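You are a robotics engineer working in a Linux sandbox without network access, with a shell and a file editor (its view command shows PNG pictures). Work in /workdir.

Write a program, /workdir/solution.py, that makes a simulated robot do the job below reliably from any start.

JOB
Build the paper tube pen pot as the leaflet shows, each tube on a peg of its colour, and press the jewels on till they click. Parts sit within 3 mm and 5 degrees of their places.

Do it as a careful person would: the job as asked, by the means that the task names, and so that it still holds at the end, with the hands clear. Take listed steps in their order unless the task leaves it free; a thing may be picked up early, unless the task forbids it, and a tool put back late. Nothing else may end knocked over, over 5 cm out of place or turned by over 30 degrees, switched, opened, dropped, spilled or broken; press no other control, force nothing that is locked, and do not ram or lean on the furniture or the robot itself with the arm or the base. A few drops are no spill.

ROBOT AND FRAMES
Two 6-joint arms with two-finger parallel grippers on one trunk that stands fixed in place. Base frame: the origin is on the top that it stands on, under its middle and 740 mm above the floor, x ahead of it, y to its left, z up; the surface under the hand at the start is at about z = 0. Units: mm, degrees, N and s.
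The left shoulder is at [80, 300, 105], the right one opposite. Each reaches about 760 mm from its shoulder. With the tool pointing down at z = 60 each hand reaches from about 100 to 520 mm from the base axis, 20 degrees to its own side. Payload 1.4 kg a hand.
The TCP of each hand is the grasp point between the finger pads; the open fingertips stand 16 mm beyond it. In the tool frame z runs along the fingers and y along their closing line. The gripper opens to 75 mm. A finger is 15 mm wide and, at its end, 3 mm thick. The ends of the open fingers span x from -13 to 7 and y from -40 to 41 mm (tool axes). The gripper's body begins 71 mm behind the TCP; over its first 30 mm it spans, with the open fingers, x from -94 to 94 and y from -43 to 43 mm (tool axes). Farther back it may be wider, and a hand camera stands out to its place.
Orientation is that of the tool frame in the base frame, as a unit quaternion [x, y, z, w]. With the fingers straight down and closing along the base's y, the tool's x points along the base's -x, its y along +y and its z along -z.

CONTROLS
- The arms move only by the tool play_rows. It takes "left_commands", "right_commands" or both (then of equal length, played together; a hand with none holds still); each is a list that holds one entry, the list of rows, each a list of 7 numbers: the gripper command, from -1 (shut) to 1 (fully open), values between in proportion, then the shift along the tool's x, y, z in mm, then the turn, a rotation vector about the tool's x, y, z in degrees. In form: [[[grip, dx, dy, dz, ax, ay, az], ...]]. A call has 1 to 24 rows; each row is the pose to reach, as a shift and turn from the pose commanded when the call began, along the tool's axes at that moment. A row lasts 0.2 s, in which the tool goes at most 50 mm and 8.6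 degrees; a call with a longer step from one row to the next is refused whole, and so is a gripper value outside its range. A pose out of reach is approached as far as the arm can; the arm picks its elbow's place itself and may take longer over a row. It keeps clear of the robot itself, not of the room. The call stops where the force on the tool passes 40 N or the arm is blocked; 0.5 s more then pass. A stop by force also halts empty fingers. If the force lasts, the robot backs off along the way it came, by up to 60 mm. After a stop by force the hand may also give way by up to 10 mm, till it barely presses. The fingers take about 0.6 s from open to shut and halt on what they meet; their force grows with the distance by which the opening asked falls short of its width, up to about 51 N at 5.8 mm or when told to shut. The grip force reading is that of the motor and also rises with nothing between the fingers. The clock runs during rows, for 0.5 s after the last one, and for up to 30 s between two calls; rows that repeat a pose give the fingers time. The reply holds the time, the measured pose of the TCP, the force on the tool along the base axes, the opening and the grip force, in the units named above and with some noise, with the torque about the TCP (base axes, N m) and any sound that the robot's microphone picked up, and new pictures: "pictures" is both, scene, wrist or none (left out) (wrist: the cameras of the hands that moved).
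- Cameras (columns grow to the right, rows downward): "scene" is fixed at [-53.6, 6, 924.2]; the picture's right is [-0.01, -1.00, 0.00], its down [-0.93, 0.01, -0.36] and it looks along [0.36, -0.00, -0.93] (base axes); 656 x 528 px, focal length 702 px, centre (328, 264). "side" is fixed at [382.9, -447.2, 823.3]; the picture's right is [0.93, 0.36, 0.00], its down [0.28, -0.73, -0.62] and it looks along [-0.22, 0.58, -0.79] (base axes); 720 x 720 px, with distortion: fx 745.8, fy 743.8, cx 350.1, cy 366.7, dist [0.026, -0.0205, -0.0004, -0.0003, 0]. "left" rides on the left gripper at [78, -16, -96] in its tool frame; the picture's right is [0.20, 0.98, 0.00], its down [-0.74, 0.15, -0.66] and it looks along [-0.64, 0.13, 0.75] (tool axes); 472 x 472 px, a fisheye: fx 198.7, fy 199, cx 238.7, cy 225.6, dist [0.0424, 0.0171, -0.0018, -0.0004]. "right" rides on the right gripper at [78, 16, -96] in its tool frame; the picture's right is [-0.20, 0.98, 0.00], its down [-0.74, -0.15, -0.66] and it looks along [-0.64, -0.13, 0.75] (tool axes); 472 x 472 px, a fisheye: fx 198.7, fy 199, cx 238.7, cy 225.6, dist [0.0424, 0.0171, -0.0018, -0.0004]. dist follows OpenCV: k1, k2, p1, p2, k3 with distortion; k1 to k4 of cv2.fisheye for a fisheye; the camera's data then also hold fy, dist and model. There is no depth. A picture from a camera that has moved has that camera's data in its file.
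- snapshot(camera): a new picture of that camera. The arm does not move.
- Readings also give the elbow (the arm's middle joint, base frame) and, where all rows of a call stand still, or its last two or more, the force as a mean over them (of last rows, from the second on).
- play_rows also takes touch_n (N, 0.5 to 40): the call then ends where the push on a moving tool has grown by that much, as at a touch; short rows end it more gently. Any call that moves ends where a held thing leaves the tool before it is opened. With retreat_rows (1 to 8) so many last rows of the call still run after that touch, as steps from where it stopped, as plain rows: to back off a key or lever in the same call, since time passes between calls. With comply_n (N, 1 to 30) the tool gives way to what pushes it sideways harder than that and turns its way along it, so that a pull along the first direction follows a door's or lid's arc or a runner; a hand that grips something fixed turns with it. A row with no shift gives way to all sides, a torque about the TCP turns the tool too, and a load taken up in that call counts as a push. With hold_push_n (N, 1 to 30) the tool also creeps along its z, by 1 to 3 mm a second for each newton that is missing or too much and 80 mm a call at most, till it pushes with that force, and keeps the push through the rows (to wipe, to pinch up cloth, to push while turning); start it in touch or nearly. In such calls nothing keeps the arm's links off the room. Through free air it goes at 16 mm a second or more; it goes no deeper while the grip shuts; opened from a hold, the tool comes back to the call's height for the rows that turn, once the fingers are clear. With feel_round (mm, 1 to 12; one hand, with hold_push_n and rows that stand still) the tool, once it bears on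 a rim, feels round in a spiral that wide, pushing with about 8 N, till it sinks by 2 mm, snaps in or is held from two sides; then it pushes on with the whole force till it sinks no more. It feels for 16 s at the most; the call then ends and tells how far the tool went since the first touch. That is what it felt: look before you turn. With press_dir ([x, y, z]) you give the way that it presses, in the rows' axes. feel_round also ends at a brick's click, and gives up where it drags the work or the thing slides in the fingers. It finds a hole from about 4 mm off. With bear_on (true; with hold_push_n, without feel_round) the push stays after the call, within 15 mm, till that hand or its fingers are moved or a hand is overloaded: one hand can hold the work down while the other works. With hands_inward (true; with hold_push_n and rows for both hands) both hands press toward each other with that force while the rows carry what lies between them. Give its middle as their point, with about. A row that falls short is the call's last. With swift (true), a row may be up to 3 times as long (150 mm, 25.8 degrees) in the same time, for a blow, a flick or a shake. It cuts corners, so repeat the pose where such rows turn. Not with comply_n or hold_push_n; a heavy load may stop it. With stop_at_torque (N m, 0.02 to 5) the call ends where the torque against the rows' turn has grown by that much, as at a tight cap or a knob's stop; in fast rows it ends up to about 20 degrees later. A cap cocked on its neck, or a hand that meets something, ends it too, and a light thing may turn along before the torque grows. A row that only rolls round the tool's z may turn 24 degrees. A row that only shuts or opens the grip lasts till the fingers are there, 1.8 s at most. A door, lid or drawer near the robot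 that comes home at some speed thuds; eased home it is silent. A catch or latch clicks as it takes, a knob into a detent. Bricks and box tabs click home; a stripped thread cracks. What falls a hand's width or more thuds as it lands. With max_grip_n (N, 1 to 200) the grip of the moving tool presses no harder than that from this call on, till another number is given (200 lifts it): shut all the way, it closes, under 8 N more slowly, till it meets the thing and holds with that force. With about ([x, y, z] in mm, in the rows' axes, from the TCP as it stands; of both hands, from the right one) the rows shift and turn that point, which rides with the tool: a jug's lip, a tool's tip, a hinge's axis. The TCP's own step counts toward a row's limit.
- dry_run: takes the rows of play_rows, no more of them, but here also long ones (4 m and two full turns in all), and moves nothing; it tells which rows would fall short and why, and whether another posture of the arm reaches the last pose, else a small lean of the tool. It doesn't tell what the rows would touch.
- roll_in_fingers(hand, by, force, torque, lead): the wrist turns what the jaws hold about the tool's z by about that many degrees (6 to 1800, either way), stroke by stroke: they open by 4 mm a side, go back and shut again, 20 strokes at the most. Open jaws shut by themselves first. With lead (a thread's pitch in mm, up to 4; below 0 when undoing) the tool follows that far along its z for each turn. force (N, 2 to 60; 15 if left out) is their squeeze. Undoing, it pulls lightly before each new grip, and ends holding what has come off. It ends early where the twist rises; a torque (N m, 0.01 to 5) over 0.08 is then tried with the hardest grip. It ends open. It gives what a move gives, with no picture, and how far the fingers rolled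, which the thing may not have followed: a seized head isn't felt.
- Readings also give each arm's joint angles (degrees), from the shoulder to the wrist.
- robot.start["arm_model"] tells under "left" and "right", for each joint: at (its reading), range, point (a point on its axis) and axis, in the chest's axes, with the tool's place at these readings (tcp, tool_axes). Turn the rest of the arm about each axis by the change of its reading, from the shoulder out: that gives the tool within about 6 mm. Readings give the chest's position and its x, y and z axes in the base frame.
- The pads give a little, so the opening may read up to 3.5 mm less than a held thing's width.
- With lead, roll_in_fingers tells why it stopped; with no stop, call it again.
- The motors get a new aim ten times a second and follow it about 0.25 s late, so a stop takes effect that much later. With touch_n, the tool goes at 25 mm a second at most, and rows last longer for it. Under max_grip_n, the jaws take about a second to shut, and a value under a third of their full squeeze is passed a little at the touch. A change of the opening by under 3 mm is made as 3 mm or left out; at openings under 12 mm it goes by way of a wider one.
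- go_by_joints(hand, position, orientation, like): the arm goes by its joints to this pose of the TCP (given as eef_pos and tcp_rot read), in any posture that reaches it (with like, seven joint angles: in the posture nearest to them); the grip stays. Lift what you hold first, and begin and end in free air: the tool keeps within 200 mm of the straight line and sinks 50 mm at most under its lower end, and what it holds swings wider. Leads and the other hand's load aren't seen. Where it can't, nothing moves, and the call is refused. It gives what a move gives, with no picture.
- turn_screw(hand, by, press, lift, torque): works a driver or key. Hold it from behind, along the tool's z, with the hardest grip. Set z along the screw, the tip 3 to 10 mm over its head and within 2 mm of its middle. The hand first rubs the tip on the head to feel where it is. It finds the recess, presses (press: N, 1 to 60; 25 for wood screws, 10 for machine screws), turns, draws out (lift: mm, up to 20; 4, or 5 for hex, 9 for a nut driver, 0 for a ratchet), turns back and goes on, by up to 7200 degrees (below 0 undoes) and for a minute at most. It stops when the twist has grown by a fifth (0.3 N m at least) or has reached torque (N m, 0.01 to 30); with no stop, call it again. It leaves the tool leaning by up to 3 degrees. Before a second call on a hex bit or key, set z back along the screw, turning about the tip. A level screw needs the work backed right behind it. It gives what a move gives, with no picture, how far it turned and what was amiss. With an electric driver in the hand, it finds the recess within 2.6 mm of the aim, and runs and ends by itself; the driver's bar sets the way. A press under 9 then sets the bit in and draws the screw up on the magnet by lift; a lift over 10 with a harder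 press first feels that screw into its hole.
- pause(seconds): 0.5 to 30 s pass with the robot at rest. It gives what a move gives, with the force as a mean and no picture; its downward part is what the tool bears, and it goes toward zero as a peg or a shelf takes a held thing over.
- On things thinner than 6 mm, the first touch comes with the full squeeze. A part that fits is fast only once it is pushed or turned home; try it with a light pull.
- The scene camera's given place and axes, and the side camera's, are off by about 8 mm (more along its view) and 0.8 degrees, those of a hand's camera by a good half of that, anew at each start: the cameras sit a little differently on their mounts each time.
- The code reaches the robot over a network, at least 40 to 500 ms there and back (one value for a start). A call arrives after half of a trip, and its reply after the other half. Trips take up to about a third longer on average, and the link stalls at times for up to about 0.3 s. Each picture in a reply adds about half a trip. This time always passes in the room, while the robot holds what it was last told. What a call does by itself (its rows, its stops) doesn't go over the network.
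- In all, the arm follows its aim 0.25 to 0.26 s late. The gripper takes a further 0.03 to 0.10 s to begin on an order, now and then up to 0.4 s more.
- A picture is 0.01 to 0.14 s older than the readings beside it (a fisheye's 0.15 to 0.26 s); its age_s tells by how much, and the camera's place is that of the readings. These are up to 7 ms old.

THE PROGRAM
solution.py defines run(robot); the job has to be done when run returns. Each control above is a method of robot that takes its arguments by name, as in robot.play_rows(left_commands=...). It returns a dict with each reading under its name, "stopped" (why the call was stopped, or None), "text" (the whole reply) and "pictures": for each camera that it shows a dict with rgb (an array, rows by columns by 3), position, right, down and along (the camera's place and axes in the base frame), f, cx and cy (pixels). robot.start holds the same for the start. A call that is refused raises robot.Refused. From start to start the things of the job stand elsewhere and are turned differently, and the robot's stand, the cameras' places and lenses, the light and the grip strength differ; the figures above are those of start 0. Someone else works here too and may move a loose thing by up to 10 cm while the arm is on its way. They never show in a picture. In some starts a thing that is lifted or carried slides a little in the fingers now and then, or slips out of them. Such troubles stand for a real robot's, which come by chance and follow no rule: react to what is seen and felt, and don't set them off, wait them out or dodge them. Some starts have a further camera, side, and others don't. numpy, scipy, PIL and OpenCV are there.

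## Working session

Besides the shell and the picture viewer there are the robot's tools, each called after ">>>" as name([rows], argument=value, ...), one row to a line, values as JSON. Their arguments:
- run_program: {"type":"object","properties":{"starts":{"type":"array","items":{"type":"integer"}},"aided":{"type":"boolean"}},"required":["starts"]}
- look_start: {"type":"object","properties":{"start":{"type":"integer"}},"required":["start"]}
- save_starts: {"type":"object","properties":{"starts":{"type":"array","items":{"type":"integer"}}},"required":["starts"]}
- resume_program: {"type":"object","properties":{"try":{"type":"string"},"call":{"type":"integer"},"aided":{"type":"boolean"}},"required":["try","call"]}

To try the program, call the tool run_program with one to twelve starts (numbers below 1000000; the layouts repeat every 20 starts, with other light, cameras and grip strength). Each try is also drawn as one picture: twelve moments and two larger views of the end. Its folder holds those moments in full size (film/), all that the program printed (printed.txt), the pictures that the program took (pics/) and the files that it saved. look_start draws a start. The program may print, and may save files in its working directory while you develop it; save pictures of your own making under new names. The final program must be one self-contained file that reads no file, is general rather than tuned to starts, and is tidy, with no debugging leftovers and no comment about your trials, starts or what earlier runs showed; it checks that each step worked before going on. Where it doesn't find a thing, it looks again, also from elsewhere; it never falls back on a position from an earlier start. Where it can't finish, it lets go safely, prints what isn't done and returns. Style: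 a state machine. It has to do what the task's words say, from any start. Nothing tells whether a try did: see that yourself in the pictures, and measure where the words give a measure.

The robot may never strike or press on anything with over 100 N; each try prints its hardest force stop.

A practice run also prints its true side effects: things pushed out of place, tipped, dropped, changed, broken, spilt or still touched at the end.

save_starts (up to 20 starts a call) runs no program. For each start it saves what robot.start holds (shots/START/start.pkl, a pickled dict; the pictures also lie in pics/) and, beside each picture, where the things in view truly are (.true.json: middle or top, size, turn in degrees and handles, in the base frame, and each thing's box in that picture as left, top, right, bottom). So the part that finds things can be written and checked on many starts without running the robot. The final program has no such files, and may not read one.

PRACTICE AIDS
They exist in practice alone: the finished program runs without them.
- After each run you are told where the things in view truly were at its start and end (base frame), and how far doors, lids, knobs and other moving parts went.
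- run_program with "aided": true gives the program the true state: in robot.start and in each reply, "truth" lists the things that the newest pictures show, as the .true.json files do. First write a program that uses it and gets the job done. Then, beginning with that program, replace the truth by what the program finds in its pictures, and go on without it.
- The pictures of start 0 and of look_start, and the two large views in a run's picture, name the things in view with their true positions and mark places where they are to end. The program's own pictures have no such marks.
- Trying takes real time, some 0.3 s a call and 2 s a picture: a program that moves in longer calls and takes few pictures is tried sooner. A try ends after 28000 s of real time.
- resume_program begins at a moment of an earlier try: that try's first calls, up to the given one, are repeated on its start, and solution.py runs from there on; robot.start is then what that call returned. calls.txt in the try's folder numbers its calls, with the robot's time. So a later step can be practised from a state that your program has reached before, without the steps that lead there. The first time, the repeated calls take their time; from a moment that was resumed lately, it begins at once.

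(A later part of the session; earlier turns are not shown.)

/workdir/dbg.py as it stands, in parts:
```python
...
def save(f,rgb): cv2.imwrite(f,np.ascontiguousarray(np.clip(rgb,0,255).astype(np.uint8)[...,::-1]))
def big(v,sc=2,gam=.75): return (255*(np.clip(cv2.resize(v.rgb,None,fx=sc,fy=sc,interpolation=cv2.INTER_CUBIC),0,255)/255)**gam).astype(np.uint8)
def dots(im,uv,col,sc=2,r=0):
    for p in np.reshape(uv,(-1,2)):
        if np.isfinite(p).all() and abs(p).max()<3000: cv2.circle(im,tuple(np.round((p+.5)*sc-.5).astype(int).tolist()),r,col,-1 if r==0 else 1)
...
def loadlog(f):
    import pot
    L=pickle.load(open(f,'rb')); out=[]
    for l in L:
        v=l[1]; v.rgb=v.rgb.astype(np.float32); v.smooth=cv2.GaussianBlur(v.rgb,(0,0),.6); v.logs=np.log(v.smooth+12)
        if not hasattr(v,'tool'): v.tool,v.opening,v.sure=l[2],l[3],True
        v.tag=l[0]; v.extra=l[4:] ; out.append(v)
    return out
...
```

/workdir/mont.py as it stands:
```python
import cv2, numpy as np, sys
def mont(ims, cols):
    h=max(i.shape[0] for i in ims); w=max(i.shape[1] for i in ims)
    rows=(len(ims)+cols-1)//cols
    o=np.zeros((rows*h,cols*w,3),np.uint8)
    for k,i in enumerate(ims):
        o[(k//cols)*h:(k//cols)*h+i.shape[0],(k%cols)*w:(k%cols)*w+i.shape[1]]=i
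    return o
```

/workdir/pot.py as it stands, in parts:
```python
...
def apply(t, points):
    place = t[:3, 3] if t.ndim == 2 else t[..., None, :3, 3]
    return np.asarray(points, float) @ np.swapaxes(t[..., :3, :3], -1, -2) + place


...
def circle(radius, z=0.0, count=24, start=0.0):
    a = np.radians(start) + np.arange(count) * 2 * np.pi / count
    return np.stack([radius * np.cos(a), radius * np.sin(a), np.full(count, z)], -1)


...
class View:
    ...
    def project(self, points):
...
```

```bash
cd /workdir && cat p5_see.py
```

```text
# ---------------------------------------------------------------- finding the parts

def redness(c):
    return np.clip((c[..., 0] - np.maximum(c[..., 1], 0.85 * c[..., 2]) * 1.45) / (0.25 * c[..., 0] + 8), 0, 1) * np.clip(
        (c[..., 2] + 4) / (c[..., 1] + 4) * 4 - 2.4, 0, 1)


def goldness(c):
    return np.clip((np.minimum(c[..., 0] * 1.2, c[..., 1]) - c[..., 2] * 1.55) / (0.2 * c[..., 1] + 6), 0, 1)


def purpleness(c):
    return np.clip((np.minimum(c[..., 0], c[..., 2] / 1.25) - c[..., 1] * 1.02) / (0.1 * c[..., 1] + 6), 0, 1)


def colour_name(samples):
    gold, purple = goldness(samples).mean(), purpleness(samples).mean()
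    return "black" if max(gold, purple) < 0.25 else "gold" if gold > purple else "purple"


def hidden(view, points, posts=()):
    """Which points lie out of the picture, behind the camera's own hand or behind a post."""
    out = ~view.shows(view.project(points))
    way = points - view.eye
    far = length(way)[:, None]
    if view.tool is not None:
        reach = np.minimum(np.arange(70.0, 175.0, 2.5), far - 1.5)
        x, y, z = np.moveaxis(apply(inverse(view.tool), view.eye + reach[..., None] * (way / far)[:, None]), -1, 0)
        back, thick = finger_at(z)
        across = np.abs(y) - view.opening / 2
        out |= ((z < 17) & (x > back - 1) & (x < FINGER_FRONT + 1)
                & (((across > 0) & (across < thick + 1.5)) | ((z < -52) & (np.abs(y) < 70)))).any(1)
    if len(posts):
        reach = np.minimum(np.arange(3.0, 200.0, 2.5), far)
        out |= (post_gaps(points[:, None] - reach[..., None] * (way / far)[:, None], posts) < 0.4).any(1)
    return out


def contour(part, place, view, posts):
    """The part's outline that the view shows: own points, and their normals in the picture."""
    lines = part.outline(apply(inverse(place), view.eye))
    lines = lines[~hidden(view, apply(place, lines[:, 0]), posts)]
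    here, on = (view.project(apply(place, lines[:, 0] + k * lines[:, 1])) for k in (0, 0.1))
    return lines[:, 0], unit(on - here)[:, ::-1] * [1, -1]


def crispness(part, view, pixels, normals, wide=1.0):
    """How clearly the picture shows an edge (or a light ridge) across these pixels, from 0 to 1."""
    if part.ridge:
        a, b, mid = (sample(view.logs, pixels + s * normals).mean(-1) for s in (2.5, -2.5, 0))
        return np.clip((mid - np.maximum(a, b)) / 0.6, 0, 1)
    a, b, c, d = (sample(view.logs, pixels + s * wide * n) for n in (normals, normals[:, ::-1] * [1, -1]) for s in (1, -1))
    return np.clip((length(a - b) - 0.7 * length(c - d)) / 0.3, 0, 1)


def fit(part, views, spread, pivot=None, search=None, posts=()):
    """Lay the part's outline on the pictures; returns its pose and how well it lies, from 0 to 1.

    It may shift and turn by about spread (mm, degrees) along the axes of pivot; search lists such nudges to begin from.
    """
    pivot = part.pose if pivot is None else pivot
    own = inverse(pivot) @ part.pose

    def placed(x):
        return pivot @ nudged(np.eye(4), x) @ own

    x = np.zeros(6)
    if search is not None:
        rating, count = 0.0, 0
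        for view in views:
            points, normals = contour(part, part.pose, view, posts)
            if len(points):
                rating += crispness(part, view, view.project(apply(placed(search), points)), normals, 1.3).sum(1)
                count += len(points)
        x = search[np.argmax(rating / max(count, 1) - 0.03 * length(search / (np.abs(search).max(0) + 1e-6)))]
    first, spread = x, np.maximum(spread, 1e-3)
    steps = np.arange(-4, 4.1, 0.5)
    for width in (2.0, 1.5, 1.0, 0.8, 0.8):
        info, pull, shown = np.diag(spread ** -2.0), (first - x) / spread ** 2, []
        tries = placed(x + np.vstack([np.zeros(6), np.eye(6) * 0.01]))
        for view in views:
            points, normals = contour(part, tries[0], view, posts)
            if not len(points):
                continue
            pixels = view.project(apply(tries, points))
            slopes = ((pixels[1:] - pixels[0]) * normals).sum(-1).T / 0.01
            profile = sample(view.smooth, pixels[0][:, None] + steps[:, None] * normals[:, None])
            if part.ridge:
                signal = np.maximum(profile.mean(-1) - np.median(profile.mean(-1), 1)[:, None], 0)[:, 1:-1]
            else:
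                signal = length(profile[:, 2:] - profile[:, :-2])
            peaks = (signal[:, 1:-1] >= signal[:, 2:]) & (signal[:, 1:-1] > signal[:, :-2])
            merit = peaks * np.sqrt(signal[:, 1:-1]) * np.exp(-(steps[2:-2] / width) ** 2 / 4)
            k, rows = merit.argmax(1) + 1, np.arange(len(points))
            before, peak, after = (signal[rows, k + i] for i in (-1, 0, 1))
            miss = steps[k + 1] + 0.25 * (after - before) / np.maximum(2 * peak - before - after, 1e-3)
            strength = np.clip(peak / (0.15 * profile.mean((1, 2)) + 6) - 0.25, 0, 1) * (merit.max(1) > 0)
            weight = strength / (1 + (miss / (0.7 * width)) ** 2) ** 2 * (1.0 if view.sure else 0.1)
            info, pull = info + slopes.T * weight @ slopes, pull + slopes.T @ (weight * miss)
            shown.append(crispness(part, view, pixels[0], normals))
        if not shown:
            return part.pose, 0.0
        x = x + np.linalg.solve(info, pull)
    shown = np.concatenate(shown)
    return placed(x), shown.sum() / max(len(shown), 20)


class Level:
    """Pictures laid on a level plane over the mat, a mm to the pixel."""

    CORNER = np.array([MAT_U[0] - 20, MAT_V[0] - 20])
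    SIZE = (int(LEAFLET_U - CORNER[0]), int(-2 * CORNER[1]))

    def __init__(self, views, z):
        self.z = z
        points = grid(*(c + np.arange(0, n + 3, 4) for c, n in zip(self.CORNER, self.SIZE)), [z])
        shape = (len(np.arange(0, self.SIZE[0] + 3, 4)), -1)
        fine = np.stack(np.meshgrid(*(np.arange(n) / 4 for n in self.SIZE), indexing="ij")[::-1], -1)
        self.images, self.weights = [], []
        for view in views:
            pixels = sample(np.float32(view.project(points).reshape(*shape, 2)), fine)
            steep = (view.eye[2] - z) / length(points - view.eye)
            sharp = np.clip(view.focal[0] * steep / length(points - view.eye) - 0.3, 0, 1)
            self.images.append(sample(view.smooth, pixels))
            self.weights.append(sample(np.float32(sharp.reshape(shape)), fine) * view.shows(pixels)
                                * (sample(view.hand_mask(), pixels) == 0))

    @staticmethod
    def round(image, radius, count):
        """The image shifted to each of count points on a circle."""
        return np.array([cv2.warpAffine(image, np.float32([[1, 0, -v], [0, 1, -u]]), image.shape[1::-1],
                                        borderMode=cv2.BORDER_REPLICATE) for u, v, _ in circle(radius, 0, count)])

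    def peaks(self, ratings, least, apart, weights=None):
        """The places where the pictures' mean rating peaks, the best first."""
        weights = np.array(self.weights if weights is None else weights)
        rating = np.float32((np.array(ratings) * weights).sum(0) / (weights.sum(0) + 0.1))
        found = []
        while rating.max() > least and len(found) < 30:
            at = np.unravel_index(rating.argmax(), rating.shape)
            found.append((np.r_[self.CORNER + at, self.z], rating.max()))
            cv2.circle(rating, (int(at[1]), int(at[0])), apart, 0, -1)
        return found


def spot_tubes(views, top=MAT_Z + TUBE_LEN):
    """Where upright tubes may be: light rings round dark bores."""
    level, ratings = Level(views, top), []
    for image in level.images:
        light = np.log(image.max(2) + 8)
        rise = level.round(light, (TUBE_R + TUBE_BORE) / 2, 16) - level.round(light, TUBE_BORE - 2.5, 16)
        ratings.append(np.maximum(np.sort(np.clip(rise / 0.4, -1, 1), 0)[1:10].mean(0), 0))
    return level.peaks(ratings, 0.2, 16)


def spot_rims(views, top=MAT_Z + RIM_HIGH):
    """Where the rim may be: an even ring that stands out from what lies in and round it."""
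    level, ratings, weights = Level(views, top), [], []
    for image, weight in zip(level.images, level.weights):
        logs, seen = np.log(cv2.GaussianBlur(image, (0, 0), 1) + 12), level.round(weight, 40, 16)
        edges = [length(level.round(logs, r + 2, 16) - level.round(logs, r - 2, 16)) for r in (RIM_HOLE, RIM_R + 2.5)]
        plate = level.round(np.float32(~is_mat_blue(image)), 34, 16) * level.round(np.float32(~is_mat_blue(image)), 47, 16)
        ratings.append((np.clip(np.minimum(*edges) / 0.3, 0, 1) * plate * seen).sum(0) / (seen.sum(0) + 1e-3))
        weights.append(seen.mean(0) * ((seen > 0).mean(0) > 0.5))
    return level.peaks(ratings, 0.45, 40, weights)


def spot_jewels(views, foot=MAT_Z):
    """Where jewels may be: small red spots with no red round them."""
    level, ratings = Level(views, foot + 12), []
    for image in level.images:
        red = cv2.GaussianBlur(np.float32(redness(image)), (0, 0), 3)
        ratings.append(red - np.sort(level.round(red, 17, 12), 0)[-3])
    return level.peaks(ratings, 0.15, 15)


def spot_dividers(views):
    """Where the upright divider may be: gold at every height, also above the tubes."""
    levels = [Level(views, MAT_Z + CARD_LEN - k) for k in (6, 20, 45, 70)]
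    gold = np.array([[goldness(image) for image in level.images] for level in levels]).min(0)
    weights = np.array([level.weights for level in levels]).min(0) > 0
    return levels[0].peaks([cv2.GaussianBlur(np.float32(g), (0, 0), 2) for g in gold], 0.3, 30, weights)


def nudges(**steps):
    """All combinations of the listed shifts (x, y, z) and turns (rx, ry, rz)."""
    return grid(*(steps.get(k, [0]) for k in ("x", "y", "z", "rx", "ry", "rz")))


def span(most, step):
    return np.arange(-most, most + step / 2, step)


def refit(part, views, reach, posts=()):
    """Fit a part that stands on its own, within reach of where it is thought to be; returns how well it lies."""
    turns = isinstance(part, (Base, Divider))
    step = max(1.0, reach / 8)
    search = nudges(x=span(reach, step), y=span(reach, step), rz=span(4, 2) if turns else [0])
    part.pose, quality = fit(part, views, np.array([2, 2, 0, 0, 0, 2 * turns]), search=search, posts=posts)
    return quality


def seen_colour(views, points, normals, posts=()):
    """The colour of a surface, from the pictures that face it."""
    samples = [view.colours(points[~hidden(view, points, posts) & ((unit(view.eye - points) * normals).sum(1) > 0.3)])
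               for view in views]
    samples = np.vstack(samples)
    return colour_name(samples) if len(samples) > 5 else None


def tube_colour(tube, views, posts=()):
    sides = circle(1, 0, 16)
    points = np.vstack([circle((TUBE_R + TUBE_BORE) / 2, TUBE_LEN, 16)] + [TUBE_R * sides + z * UP for z in (84, 76)])
    normals = np.vstack([np.tile(UP, (16, 1)), sides, sides])
    return seen_colour(views, apply(tube.pose, points), normals @ tube.pose[:3, :3].T, posts)


def find_base(views):
    """The base with its pegs' colours, its slot along its own y; None if it isn't seen."""
    base = Base(pose([0, 0, MAT_Z]))
    quality = refit(base, views, 6)
    cap = np.vstack([circle(2, 0, 6), circle(4.5, -3, 12)]) + (PEG_Z - BASE_Z) * UP
    normals = unit(np.vstack([np.tile(UP, (6, 1)), circle(1, 0.5, 12)]))
    base.peg_colours = [seen_colour(views, peg + cap, normals) for peg in base.pegs()]
    if base.peg_colours[0] == base.peg_colours[-1] == "gold":
        base.pose, base.peg_colours = base.pose @ spun(90.0), base.peg_colours[3:] + base.peg_colours[:3]
    return base if quality > 0.08 and all(base.peg_colours.count(c) == 4 for c in COLOURS) else None


def find_tubes(views, posts):
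    """The tubes that stand beside the base."""
    tubes = []
    for spot, rating in spot_tubes(views):
        if np.abs(spot[:2]).max() > BASE_HALF and all(length((spot - t.spot)[:2]) > 19 for t in tubes):
            tube = Tube(pose(spot - TUBE_LEN * UP))
            before = posts + [p for t in tubes for p in t.posts()]
            quality = refit(tube, views, 2, before)
            tube.colour = tube_colour(tube, views, before)
            tube.rating = (rating, quality)
            if quality > 0.66 and tube.colour:
                tubes.append(tube)
    return tubes


def find_rim(views, posts):
    for spot, rating in spot_rims(views):
        rim = Rim(pose(spot - RIM_HIGH * UP))
        if np.abs(spot[:2]).max() > BASE_HALF + 30 and (quality := refit(rim, views, 4, posts)) > 0.55:
            rim.pose, studs = stud_turn(rim, views)
            rim.rating = (rating, quality, studs)
            return rim
    return None


def find_divider(views, posts):
    for spot, rating in spot_dividers(views):
        card = Divider(pose([*spot[:2], MAT_Z]))
        tries = []
        for angle in np.arange(0, 180, 15.0):
            card.pose = pose([*spot[:2], MAT_Z]) @ spun(angle)
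            tries.append(fit(card, views, np.array([2, 2, 0, 0, 0, 3]), search=nudges(x=span(12, 2), y=span(26, 2)),
                             posts=posts))
        card.pose, quality = max(tries, key=lambda t: t[1])
        card.rating = (rating, quality)
        if quality > 0.55:
            return card
    return None


def find_jewels(views, posts):
    jewels = []
    for spot, rating in spot_jewels(views):
        jewel = Jewel(pose([*spot[:2], MAT_Z]))
        quality = refit(jewel, views, 4, posts)
        jewel.rating = (rating, quality)
        if quality > 0.4 and all(length(jewel.spot - other.spot) > 15 for other in jewels):
            jewels.append(jewel)
    return jewels


def stud_turn(rim, views, free=(0, 1, 2, 3), most=45.0):
    """The rim's pose, turned about its axis so that its studs lie on those in the pictures; and how well."""
    angles = span(most, 0.25)
    studs = circle(STUD_RING, RIM_HIGH + 2, 4, 45)[list(free)]
    patch = np.vstack([[0, 0, 0], circle(1.2, 0, 6), circle(2.4, 0, 8)])
    rating, count = np.zeros(len(angles)), np.zeros(len(angles))
    for view in views:
        places = apply(rim.pose @ spun(angles), studs)
        seen = ~hidden(view, places.reshape(-1, 3)).reshape(places.shape[:2])
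        on, by = (view.colours(places[:, :, None] + k @ rim.pose[:3, :3].T) for k in (patch, circle(7, -2, 8)))
        yellow = [np.log((c[..., 0] + c[..., 1] + 20) / (2 * c[..., 2] + 20)) for c in (on, by)]
        rating += (np.clip(yellow[0].mean(-1) - np.median(yellow[1], -1), -0.2, 1) * seen).sum(1)
        count += seen.sum(1)
    rating /= np.maximum(count, 1) + 0.5
    near = np.abs(angles - angles[rating.argmax()]) < 6
    weight = np.maximum(rating - 0.5 * rating.max(), 0) * near + 1e-9
    return rim.pose @ spun(angles @ weight / weight.sum()), rating.max()
```

```bash
cd /workdir && cat p7_states.py && cat dbg.py && tail -50 runs/011_start0/out.txt
```

```text
class Plan:
    """Which arm takes a part how, and where the part goes."""

    def __init__(self, cost, arm, part, grip, goal, seat):
        self.cost, self.arm, self.part, self.grip, self.goal, self.seat = cost, arm, part, grip, goal, seat
        self.held = None


def line_cost(space, tools, heights, margin=2.5):
    """The cost of going straight up from each tool pose."""
    flat = tools.reshape(-1, 4, 4)
    total = np.zeros(len(flat))
    for height in sorted(heights, reverse=True):
        live = np.isfinite(total)
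        if live.any():
            cost = space.cost(shifted(flat[live], height * UP), 8.0 if height == max(heights) else margin)
            total[live] = np.maximum(total[live], cost)
    return total.reshape(tools.shape[:-2])


class Job(Cell):
    """The state machine: each state is a method that returns the next one."""

    def __init__(self, robot, mat, scene_pose):
        super().__init__(robot, mat, scene_pose)
        self.plan, self.filled = None, {}

    def work(self):
        state = self.survey
        while state:
            state = state()

    def some(self, kind):
        return [part for part in self.parts if isinstance(part, kind)]

    # -- states

    def survey(self):
        views = []
        for arm in self.arms:
            views += self.calibrate(arm)
            self.park(arm)
        views.append(self.scene())
        self.base = find_base(views)
        self.parts += find_tubes(views, self.posts())
        card = find_divider(views, self.posts())
        self.parts.append(card)
        self.fixtures.append(post(*apply(card.pose, [[0, -20, 0], [0, 20, 0]]), 9, MAT_Z + 26))
        self.fixtures += [post(t.spot, t.spot, 7, MAT_Z + 30) for t in self.some(Tube)]
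        self.parts.append(find_rim(views, self.posts()))
        self.parts += find_jewels(views, self.posts())
        return self.choose

    def open_seats(self):
        """The leaflet's first step that isn't done: its kind of part, the colour and the free seats."""
        steps = [(Tube, c, [i for i in range(12) if self.base.peg_colours[i] == c]) for c in COLOURS]
        for kind, colour, seats in steps + [(Rim, None, [0]), (Divider, None, [0]), (Jewel, None, range(4))]:
            free = [i for i in seats if (kind, i) not in self.filled]
            if free:
                return kind, colour, free
        return None

    def seat_pose(self, kind, seat):
        if kind is Tube:
            return pose(self.base.pegs()[seat])
        if kind is Jewel:
            return pose(self.filled[Rim, 0].studs()[seat])
        return shifted(self.base.pose, (BASE_Z - MAT_Z + (kind is Rim) * (TUBE_LEN - RIM_COLLAR)) * UP)

    def weigh(self, arm, parts, seats):
        """The best way for this arm to bring one of the parts to one of the seats."""
        kind = type(parts[0])
        ways = spun(kind.turns)[:, None] @ kind.grips
        bias = np.abs(np.degrees(np.arccos(-kind.grips[:, 2, 2])) - 20) / 25
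        takes = np.array([line_cost(self.space(arm, kind.opening, [part]), part.pose @ ways, kind.lift) for part in parts])
        space = self.space(arm, kind.width + 13, parts + [self.filled.get((Rim, 0))] * (kind is Jewel))
        puts = np.array([line_cost(space, self.seat_pose(kind, seat) @ ways, kind.drop) for seat in seats])
        total = takes.min((0, 1)) + puts.min((0, 1)) + bias
        g = total.argmin()
        (p, a), (s, b) = (np.unravel_index(k[..., g].argmin(), k.shape[:2]) for k in (takes, puts))
        return Plan(total[g], arm, parts[p], ways[a, g], kind.turns[b] - kind.turns[a], seats[s])

    def choose(self):
        step = self.open_seats()
        if step is None:
            return self.finish
        kind, colour, seats = step
        parts = [part for part in self.some(kind) if part.colour == colour and not part.placed]
        last = self.plan and self.plan.arm
        plans = [self.weigh(arm, parts, seats) for arm in self.arms]
        if last and not np.isfinite(min(p.cost for p in plans)):
            self.park(last)
            plans = [self.weigh(arm, parts, seats) for arm in self.arms]
        self.plan = min(plans, key=lambda p: p.cost + 1.0 * (p.arm is not last))
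        if not np.isfinite(self.plan.cost):
            raise Trouble(f"no arm can bring a {kind.name} to its place")
        self.park(self.other(self.plan.arm))
        return self.approach

    def settle(self, arm, goal, within=0.8, **options):
        """Move to goal(view), looking anew after each move, till the tool is there."""
        view = None
        for _ in range(5):
            target = goal(view)
            miss = gap(arm.tool, target)
            if view is not None and length(miss[:3]) < within and length(miss[3:]) < 0.8:
                return view
            why = arm.go([target], **options)
            if why:
                raise Trouble(f"the {arm.name} hand met something: {why}")
            view = arm.see()
        return view

    def approach(self):
        plan = self.plan
        arm, part = plan.arm, plan.part
        top = min(part.lift[-1], 62) if isinstance(part, Tube) else part.lift[-1]
        self.travel(arm, shifted(part.pose @ plan.grip, top * UP), self.space(arm, max(arm.opening, part.opening)),
                    opening=part.opening)
        views = [arm.see()]
        self.resight(part, views)
        near = 30.0

        def above(view):
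            if view:
                self.resight(part, views + [view])
            return shifted(part.pose @ plan.grip, near * UP)

        self.settle(arm, above, 2.0, speed=25)
        return self.grasp

    def resight(self, part, views):
        quality = refit(part, views, 4, self.posts([part]))
        if isinstance(part, Rim):
            part.pose, _ = stud_turn(part, views, most=8)
        if quality < 0.45:
            raise Trouble(f"the {part.name} isn't where it was")

    def grasp(self):
        plan = self.plan
        arm, part = plan.arm, plan.part
        self.settle(arm, lambda view: part.pose @ plan.grip, 1.0, speed=8, touch_n=10)
        arm.play([], opening=0, rest=3, max_grip_n=part.squeeze)
        view = arm.see()
        if abs(arm.opening + 1 - part.width) > 3.5:
            raise Trouble(f"the fingers missed the {part.name}")
        refit(part, [view], 3, self.posts([part]))
        plan.held = inverse(arm.tool) @ part.pose
        arm.go([shifted(arm.tool, h * UP) for h in part.lift[1:]], speed=20)
        self.watch(arm.see())
        return self.carry

    def watch(self, view):
        """Find how the part sits in the fingers now."""
        plan = self.plan
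        arm, part = plan.arm, plan.part
        if abs(arm.opening + 1 - part.width) > 3.5:
            raise Trouble(f"the {part.name} left the fingers")
        part.pose = arm.tool @ plan.held
        pivot = arm.tool @ pose([0, 0, 9])
        spread = np.array([1, 0.5, 1, 3, 3, 1] if isinstance(part, Rim) else [0.7, 0.5, 0.7, 0.6, 1, 0.5])
        part.pose, quality = fit(part, [view], spread, pivot, posts=self.posts([part]))
        plan.held = inverse(arm.tool) @ part.pose
        return quality

    def tool_for(self, height, aside=0.0):
        """The tool's pose that holds the part at this height over its seat."""
        plan = self.plan
        seat = self.seat_pose(type(plan.part), plan.seat)
        outward = unit((seat[:3, 3] - self.base.spot) * [1, 1, 0])
        return shifted(seat @ spun(plan.goal), height * UP + aside * outward) @ inverse(plan.held)

    def carry(self):
        plan = self.plan
        arm, part = plan.arm, plan.part
        load = np.c_[apply(plan.held, part.balls[:, :3]), part.balls[:, 3]]
        self.travel(arm, self.tool_for(part.drop[-1], 7 * isinstance(part, Tube)), self.space(arm, None, [part], load))
        view = arm.see()
        self.watch(view)
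        refit(self.base, [view], 1, self.posts([self.base]))
        return {Tube: self.slip_on, Rim: self.lay_on, Divider: self.slide_in, Jewel: self.press_on}[type(part)]

    def hover(self, height, aside=0.0, within=0.7, speed=15):
        def goal(view):
            if view:
                self.watch(view)
                if isinstance(self.plan.part, Jewel):
                    self.resight(self.filled[Rim, 0], [view])
            return self.tool_for(height, aside)

        self.settle(self.plan.arm, goal, within, speed=speed, touch_n=8)

    def sink(self, height, touch=6.0, speed=4.0):
        """Lower the part to this height over its seat; returns how far above it it has stopped."""
        plan = self.plan
        plan.arm.go([self.tool_for(height)], speed=speed, touch_n=touch)
        self.watch(plan.arm.see())
        return plan.part.spot[2] - self.seat_pose(type(plan.part), plan.seat)[2, 3] - height

    def slip_on(self):
        self.hover(100, 7, 2.0)
        self.hover(50, 7, 3.0)
        self.hover(41)
        if self.sink(20) > 4:
            raise Trouble("the tube doesn't go on its peg")
        return self.release

    def lay_on(self):
        self.hover(17)
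        if self.sink(-2) > 4.5:
            raise Trouble("the rim doesn't go in")
        return self.release

    def slide_in(self):
        self.hover(103)
        self.hover(36)
        if self.sink(-2) > 4.5:
            raise Trouble("the divider doesn't go in")
        return self.release

    def press_on(self):
        arm = self.plan.arm
        self.hover(9, within=0.6)
        self.sink(0, speed=2)
        arm.play([], rest=8, hold_push_n=26, press_dir=list(map(float, -arm.tool[2, :3])))
        self.watch(arm.see())
        return self.release

    def release(self):
        plan = self.plan
        arm, part = plan.arm, plan.part
        arm.play([], opening=part.width + 13, rest=3, look=False)
        arm.go([shifted(arm.tool, 20 * UP), shifted(arm.tool, 45 * UP)], speed=12)
        return self.check

    def check(self):
        plan = self.plan
        part, seat = plan.part, self.seat_pose(type(plan.part), plan.seat)
        view = plan.arm.see()
        part.pose = seat @ spun(plan.goal)
        part.pose, quality = fit(part, [view], np.array([0.7, 0.7, 3, 0.5, 0.5, 0.5]), search=nudges(z=np.arange(-2, 30.0)),
                                 posts=self.posts([part]))
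        if isinstance(part, Rim):
            part.pose, _ = stud_turn(part, [view], most=10)
        part.placed, self.filled[type(part), plan.seat] = True, part
        return self.choose

    def finish(self):
        for arm in self.arms:
            self.park(arm)
import cv2, json, pickle, numpy as np
from mont import mont
np.set_printoptions(suppress=True,linewidth=200,precision=2)
def load(f):
    d=json.load(open(f+'.json')); d['rgb']=cv2.imread(f+'.png')[...,::-1].copy(); return d
def save(f,rgb): cv2.imwrite(f,np.ascontiguousarray(np.clip(rgb,0,255).astype(np.uint8)[...,::-1]))
def big(v,sc=2,gam=.75): return (255*(np.clip(cv2.resize(v.rgb,None,fx=sc,fy=sc,interpolation=cv2.INTER_CUBIC),0,255)/255)**gam).astype(np.uint8)
def dots(im,uv,col,sc=2,r=0):
    for p in np.reshape(uv,(-1,2)):
        if np.isfinite(p).all() and abs(p).max()<3000: cv2.circle(im,tuple(np.round((p+.5)*sc-.5).astype(int).tolist()),r,col,-1 if r==0 else 1)
def ortho(v,u0,u1,v0,v1,z,res):
    X,Y=np.meshgrid(np.arange(u1,u0,-res),np.arange(v1,v0,-res),indexing='ij')
    uv=v.project(np.stack([X,Y,np.full(X.shape,z,float)],-1)).astype(np.float32)
    return np.clip(cv2.remap(v.rgb,uv[...,0],uv[...,1],cv2.INTER_CUBIC),0,255).astype(np.uint8)
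def label(im,t): cv2.putText(im,str(t),(5,20),0,.6,(255,0,0),2); return im
def start(s): return pickle.load(open(f'/workdir/shots/{s}/start.pkl','rb'))
def truth(s):
    import glob; th={}
    for f in glob.glob(f'/workdir/shots/{s}/pics/*.true.json'):
        for t in json.load(open(f))['things']: th[(t['name'],tuple(t['centre']))]=t
    return list(th.values())
def tri(obs):
    A=np.zeros((3,3));b=np.zeros(3);R=[]
    for v,p in obs:
        d=v.own_rays(np.array(p,float))@v.pose[:3,:3].T; P=np.eye(3)-np.outer(d,d); A+=P; b+=P@v.eye; R.append((P,v.eye))
    x=np.linalg.solve(A,b); return x,[round(float(np.linalg.norm(P@(x-e))),1) for P,e in R]
def loadlog(f):
    import pot
    L=pickle.load(open(f,'rb')); out=[]
    for l in L:
        v=l[1]; v.rgb=v.rgb.astype(np.float32); v.smooth=cv2.GaussianBlur(v.rgb,(0,0),.6); v.logs=np.log(v.smooth+12)
        if not hasattr(v,'tool'): v.tool,v.opening,v.sure=l[2],l[3],True
        v.tag=l[0]; v.extra=l[4:] ; out.append(v)
    return out
def scene(s):
    import pot
    v=pot.View(start(s)['pictures']['scene']); m,e=pot.find_mat(v); return v.at(e),m
def show(v,parts,c=None,sc=4,w=500,posts=(),gam=.7):
    import pot
    im=big(v,sc,gam)
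    for p in parts:
        pts,_=pot.contour(p,p.pose,v,posts); dots(im,v.project(pot.apply(p.pose,pts)),(0,255,0),sc,1)
        if p.name=='rim': dots(im,v.project(p.studs()+[0,0,2]),(255,0,0),sc,2)
    if c is None: c=pot.apply(parts[0].pose,parts[0].balls[:,:3]).mean(0) if hasattr(parts[0],'balls') else parts[0].spot
    p=(v.project(c)*sc).astype(int); x0=np.clip(p[0]-w//2,0,max(0,im.shape[1]-w)); y0=np.clip(p[1]-w//2,0,max(0,im.shape[0]-w))
    return label(im[y0:y0+w,x0:x0+w].copy(),getattr(v,'tag',''))
382s #156     watch v153 d=[-0.1  0.4  0.  -0.2 -0.1  0.1] q=0.87 op=18.1 off=[ 1.  -0.4 41. ] tilt=0.2 F=[0.9, -1.2, 0.2]
383s #157     watch v154 d=[ 0.1  0.  -0.  -0.  -0.   0. ] q=0.85 op=18.1 off=[ 0.9 -0.3 41.1] tilt=0.1 F=[0.7, -0.6, 0.9]
385s #158     watch v155 d=[-0.  -0.2  0.   0.1 -0.  -0. ] q=0.88 op=18.1 off=[ 0.8  0.3 41.3] tilt=0.2 F=[0.0, 0.0, 0.1]
389s #160     watch v157 d=[ 0.1  0.1 -0.1  0.   0.  -0. ] q=0.88 op=18.1 off=[ 0.3  0.6 20. ] tilt=0.1 F=[-1.3, -0.3, 0.4]
393s #162   check v158 [ 0.2  0.1  0.1 -0.2 -0.  -0. ] choose
393s #162 CHOOSE left purple tube at [-39.8 168.3] seat 5 cost 2.1 rel 31 pitch 30 turn 255.0
407s #167     watch v163 d=[ 0.4  0.  -0.4  0.   0.4 -0. ] q=0.90 op=18.7 off=[  1.7 158.6  87.7] tilt=0.4 F=[-0.1, 0.7, -0.9]
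412s #168     watch v164 d=[ 0.1 -0.1  0.   0.1  0.1 -0. ] q=0.82 op=18.7 off=[-5.3  3.5 99.1] tilt=0.4 F=[-1.1, 0.1, -0.3]
414s #169     watch v165 d=[ 0.1  0.2  0.  -0.1  0.1  0. ] q=0.76 op=18.7 off=[ -6.2   2.3 100. ] tilt=0.4 F=[-0.3, 0.9, -0.8]
417s #170     watch v166 d=[ 0.1 -0.3 -0.1  0.2  0.  -0.1] q=0.84 op=18.7 off=[-8.2  3.1 49.9] tilt=0.6 F=[0.1, -0.4, -1.3]
419s #171     watch v167 d=[-0.2 -0.2  0.1  0.1 -0.1 -0. ] q=0.80 op=18.7 off=[-1.8 -0.8 41.2] tilt=0.3 F=[-0.6, -0.2, 0.0]
420s #172     watch v168 d=[ 0.  0.  0. -0.  0.  0.] q=0.86 op=18.7 off=[-0.8 -0.3 41. ] tilt=0.3 F=[-0.7, 0.0, -0.4]
422s #173     watch v169 d=[ 0.1  0.  -0.1  0.   0.  -0. ] q=0.84 op=18.7 off=[ 0.8 -0.9 41.1] tilt=0.2 F=[-0.8, 1.2, -1.0]
424s #174     watch v170 d=[ 0.1  0.  -0.1 -0.   0.   0. ] q=0.83 op=18.7 off=[ 0.9  0.3 41.1] tilt=0.2 F=[-0.3, -1.0, 1.1]
428s #176     watch v172 d=[-0.2 -0.1  0.1 -0.1 -0.1  0. ] q=0.89 op=18.7 off=[ 0.1 -0.5 19.6] tilt=0.5 F=[-0.5, -0.8, 1.4]
431s #178   check v173 [ 0.4 -0.3 -0.4 -0.1  0.  -0. ] choose
431s #178 CHOOSE left purple tube at [  15.2 -221. ] seat 11 cost 2.6 rel 22 pitch 38 turn -30.0
448s #185     watch v180 d=[ 0.3 -0.  -0.3 -0.1  0.4  0.1] q=0.97 op=18.5 off=[ -22.6 -210.9   88.4] tilt=0.2 F=[0.0, 1.4, -0.8]
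451s #186     watch v181 d=[ 0.2  0.1 -0.  -0.   0.2 -0. ] q=0.95 op=18.5 off=[ 6.2 -1.9 99.8] tilt=0.4 F=[0.3, -0.4, -0.8]
452s #187     watch v182 d=[ 0.  -0.   0.   0.   0.1 -0. ] q=0.94 op=18.5 off=[ 5.7 -2.3 99.4] tilt=0.4 F=[-1.4, -0.1, 0.0]
456s #188     watch v183 d=[-0.3 -0.1  0.2  0.  -0.1 -0. ] q=0.95 op=18.5 off=[ 6.1 -0.1 48.8] tilt=0.2 F=[0.0, 0.1, 1.1]
457s #189     watch v184 d=[-0.1 -0.3  0.1  0.1 -0.  -0.1] q=0.94 op=18.5 off=[ 0.9 -0.6 40. ] tilt=0.4 F=[-0.2, 0.1, -0.3]
459s #190     watch v185 d=[ 0. -0.  0.  0.  0. -0.] q=0.94 op=18.5 off=[ 0.9  0.  41.1] tilt=0.3 F=[0.2, 0.5, 0.2]
461s #191     watch v186 d=[ 0.1 -0.   0.   0.   0.  -0. ] q=0.97 op=18.5 off=[-0.2 -2.2 20.9] tilt=0.2 F=[-0.5, 0.8, -0.8]
465s #193   check v187 [-0.4 -0.2 -0.5  0.1 -0.2 -0. ] choose
465s #193 CHOOSE left  rim at [154.7 153.6] seat 0 cost 1.0 rel 11 pitch 22 turn -90.0
482s #200     watch v194 d=[ 0.6  0.1 -1.  -1.3  0.4 -0.2] q=0.87 op=26.0 off=[159.4 153.   37.1] tilt=1.2 F=[-0.3, 1.0, -0.5]
488s #201     watch v195 d=[ 0.6 -0.3 -0.4 -0.7  0.5 -0.1] q=0.89 op=26.0 off=[ 0.1  1.6 36.3] tilt=0.5 F=[0.7, 0.1, -0.4]
490s #202     watch v196 d=[ 0.3 -0.4 -0.4  0.   0.1 -0.1] q=0.94 op=26.0 off=[-1.7  1.3 17.5] tilt=0.2 F=[-0.4, 0.5, 0.4]
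491s #203     watch v197 d=[ 0.1 -0.2 -0.2  0.   0.  -0.1] q=0.96 op=26.0 off=[-1.1  0.7 17.2] tilt=0.2 F=[0.9, -1.1, 0.5]
493s #204     watch v198 d=[ 0.1 -0.1 -0.1  0.1 -0.  -0.1] q=0.96 op=26.0 off=[ 0.2  0.1 16.8] tilt=0.2 F=[-0.9, -0.1, -1.7]
495s #205    TEXT ["stopped in row 6 (left hand): the force on the tool changed by as much as was asked; the commanded pose now lies on the row's line, as far along as the tool got"] [-0.2, 0.5, -0.7]
495s #205     watch v199 d=[ 0.1 -0.1 -0.3 -0.1  0.2 -0. ] q=0.96 op=26.0 off=[ 2.5 -1.7  3.8] tilt=0.5 F=[-0.2, 0.5, -0.7]
495s #205 TROUBLE in lay_on Trouble("the rim doesn't go in") v199
495s #205 Traceback (most recent call last):
  File "/workdir/ex3.py", line 62, in dev
    try: go(robot)
         ~~^^^^^^^
  File "solution.py", line 5, in <lambda>
    dev(robot,lambda r:Job(r,*find_mat(View(r.start['pictures']['scene']))).work())
                       ~~~~~~~~~~~~~~~~~~~~~~~~~~~~~~~~~~~~~~~~~~~~~~~~~~~~~~~~~^^
  File "/workdir/pot.py", line 1284, in work
    state = state()
  File "/workdir/ex3.py", line 45, in g
    try: r=old(self)
           ~~~^^^^^^
  File "/workdir/pot.py", line 1464, in lay_on
    raise Trouble("the rim doesn't go in")
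pot.Trouble: the rim doesn't go in
```

```bash
cd /workdir && ls runs/011_start0 runs/011_start0/film; tail -5 runs/011_start0/calls.txt; cat > t12.py <<'E'
from dbg import *
from pot import *
L=loadlog('runs/011_start0/log.pkl')
ims=[]
for i in (198,199):
    v=L[i]; base,parts,fx=v.extra[0]; 
    ims.append(big(v,2))
save('v/a.png',np.hstack(ims))
E
python3 t12.py
```

```text
runs/011_start0:
calls.txt
film
film.png
log.pkl
out.txt
pics
printed.txt
solution.py

runs/011_start0/film:
00_0s.png
01_24s.png
02_57s.png
03_84s.png
04_111s.png
05_142s.png
06_169s.png
07_211s.png
08_264s.png
09_330s.png
10_412s.png
11_495s.png
202 487.6 s play_rows
203 489.7 s play_rows
204 491.2 s play_rows
205 492.8 s play_rows
206 495.1 s play_rows
```

View /workdir/v/a.png

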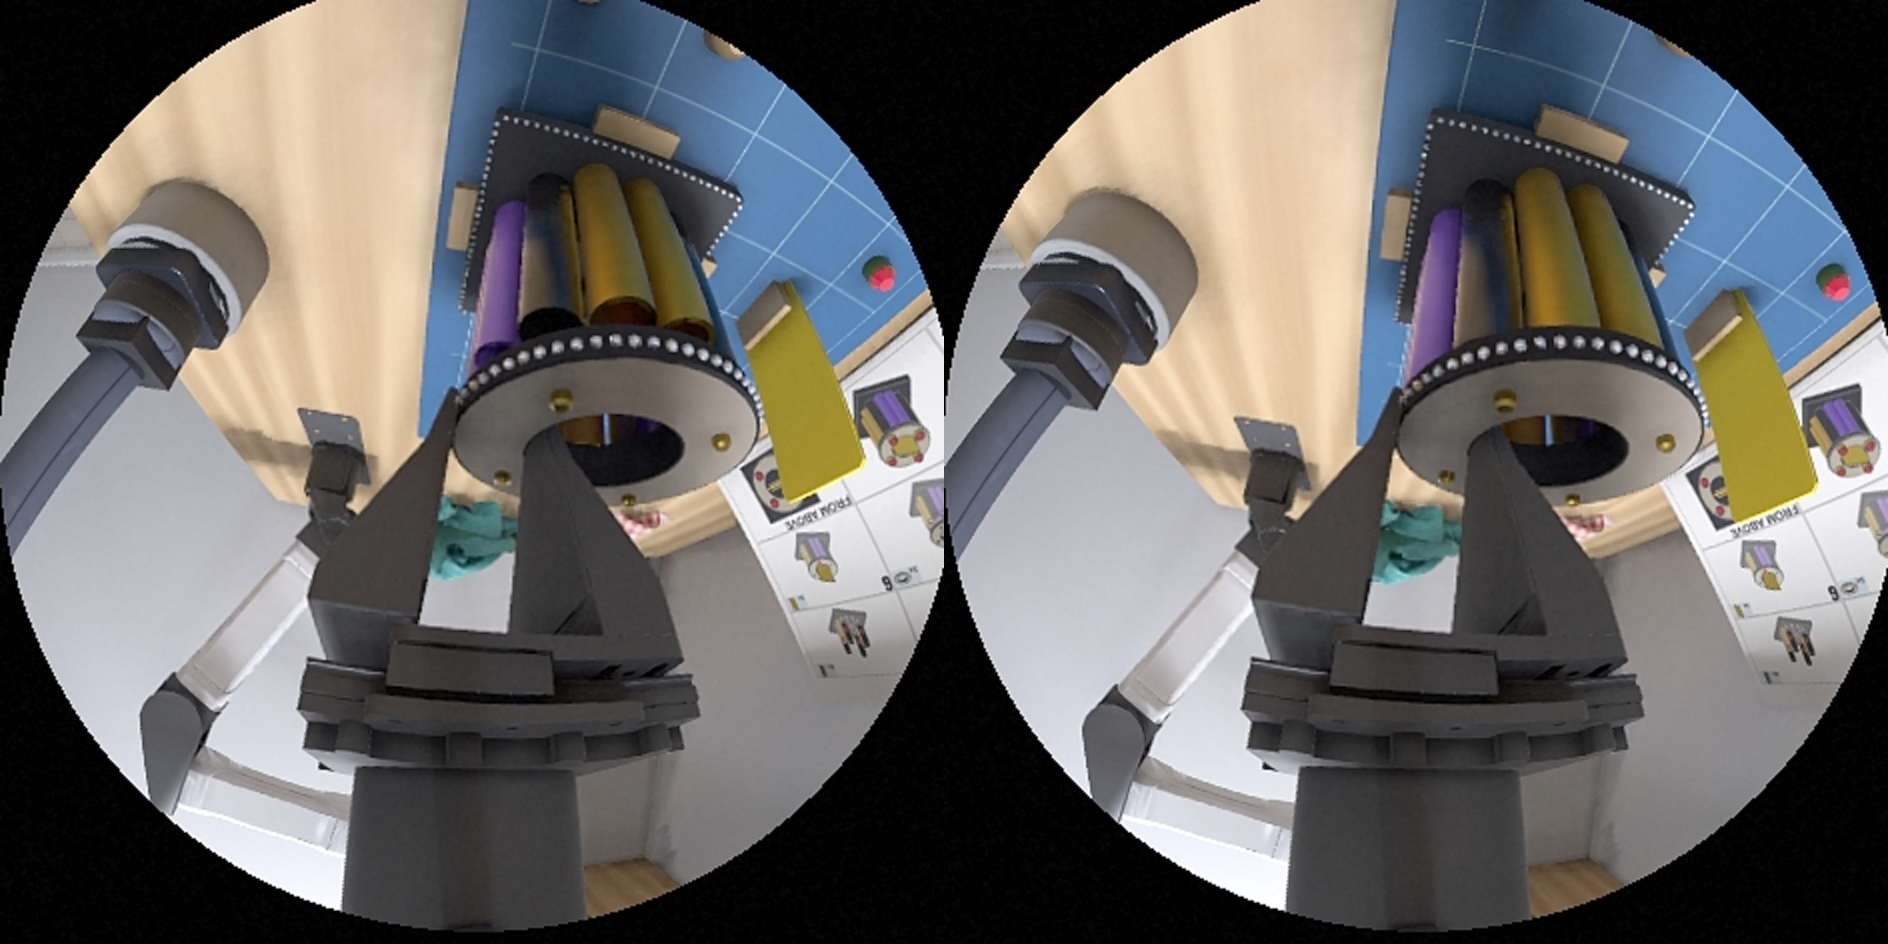

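View /workdir/runs/011_start0/film.png

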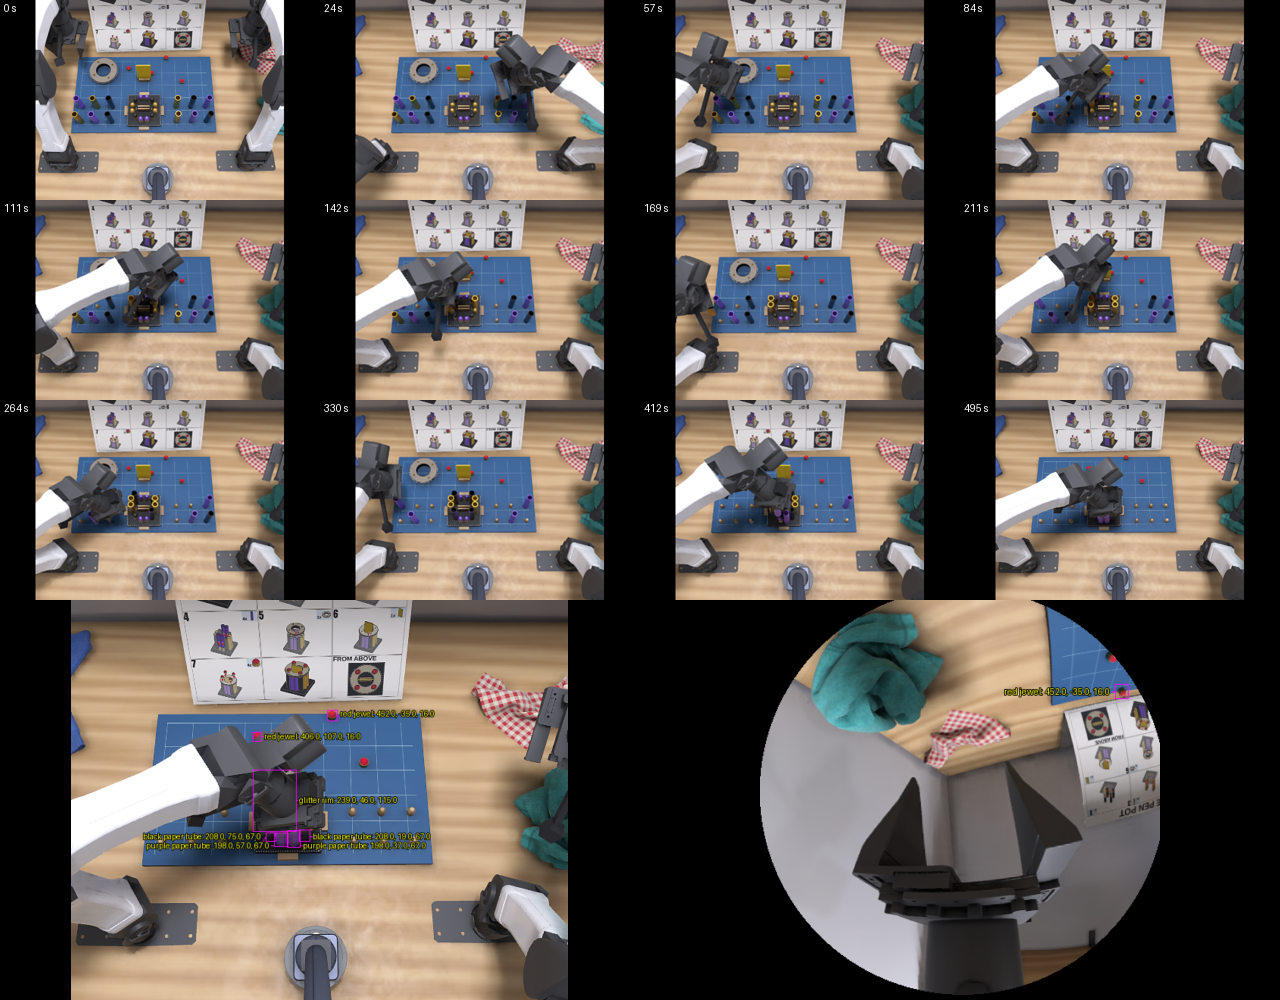

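```bash
cd /workdir && cat shots/0/pics/000_scene.true.json | head -c 1500; echo; cat runs/011_start0/printed.txt | tail -30; cat > t12.py <<'E'
from dbg import *
from pot import *
L=loadlog('runs/011_start0/log.pkl')
ims=[]
for i in (194,196,198,199):
    v=L[i]; base,parts,fx=v.extra[0]; rim=parts[v.extra[1]]
    P=v.tool@L[min(i+1,199)].extra[2]
    sc=5
    im=big(v,sc,.6)
    for r,z,c in ((50.7,18,(0,255,0)),(52,12,(255,0,0)),(52,10,(255,255,0)),(52,8,(0,255,255)),(27,18,(0,255,0)),(27,0,(255,0,255))):
        dots(im,v.project(apply(P,circle(r,z,60))),c,sc,1)
    c=(v.project(P[:3,3]+[0,0,10])*sc).astype(int)
    ims.append(im[c[1]-330:c[1]+300,c[0]-450:c[0]+450])
save('v/a.png',np.vstack([np.hstack(ims[:2]),np.hstack(ims[2:])]))
E
python3 t12.py
```

```text
{"time_s": 0.0, "things": [{"name": "gold paper tube", "centre": [254.0, 215.0, 53.0], "size": [20.0, 19.0, 90.0], "yaw": -90.0, "tilt": 0, "foot_top_z": [8.0, 98.0], "box": [142, 252, 172, 289]}, {"name": "black paper tube", "centre": [199.0, 162.0, 53.0], "size": [20.0, 19.0, 90.0], "yaw": -90.0, "tilt": 0, "foot_top_z": [8.0, 98.0], "box": [182, 293, 208, 328]}, {"name": "purple paper tube", "centre": [199.0, -121.0, 53.0], "size": [20.0, 19.0, 90.0], "yaw": -90.0, "tilt": 0, "foot_top_z": [8.0, 98.0], "box": [404, 292, 429, 327]}, {"name": "purple paper tube", "centre": [254.0, 268.0, 53.0], "size": [20.0, 19.0, 90.0], "yaw": -90.0, "tilt": 0, "foot_top_z": [8.0, 98.0], "box": [99, 252, 133, 289]}, {"name": "black paper tube", "centre": [254.0, -121.0, 53.0], "size": [20.0, 19.0, 90.0], "yaw": -90.0, "tilt": 0, "foot_top_z": [8.0, 98.0], "box": [402, 251, 426, 288]}, {"name": "gold paper tube", "centre": [199.0, 268.0, 53.0], "size": [20.0, 19.0, 90.0], "yaw": -90.0, "tilt": 0, "foot_top_z": [8.0, 98.0],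 "box": [94, 294, 129, 328]}, {"name": "gold paper tube", "centre": [199.0, -68.0, 53.0], "size": [20.0, 19.0, 90.0], "yaw": -90.0, "tilt": 0, "foot_top_z": [8.0, 98.0], "box": [365, 292, 385, 327]}, {"name": "black paper tube", "centre": [199.0, -174.0, 53.0], "size": [20.0, 19.0, 90.0], "yaw": -90.0, "tilt": 0, "foot_top_z": [8.0, 98.0], "box": [443, 292, 472, 326]}, {"name": "purple paper tube", "centre": [254.0, -174.0, 53.0], "size": [20.0, 19.0, 90.0], "yaw": -90.0, 
~~~~~~~~~~~~~~~~~~~~~~~~~^^
  File "/workdir/pot.py", line 1284, in work
    state = state()
  File "/workdir/ex3.py", line 45, in g
    try: r=old(self)
           ~~~^^^^^^
  File "/workdir/pot.py", line 1464, in lay_on
    raise Trouble("the rim doesn't go in")
pot.Trouble: the rim doesn't go in
```

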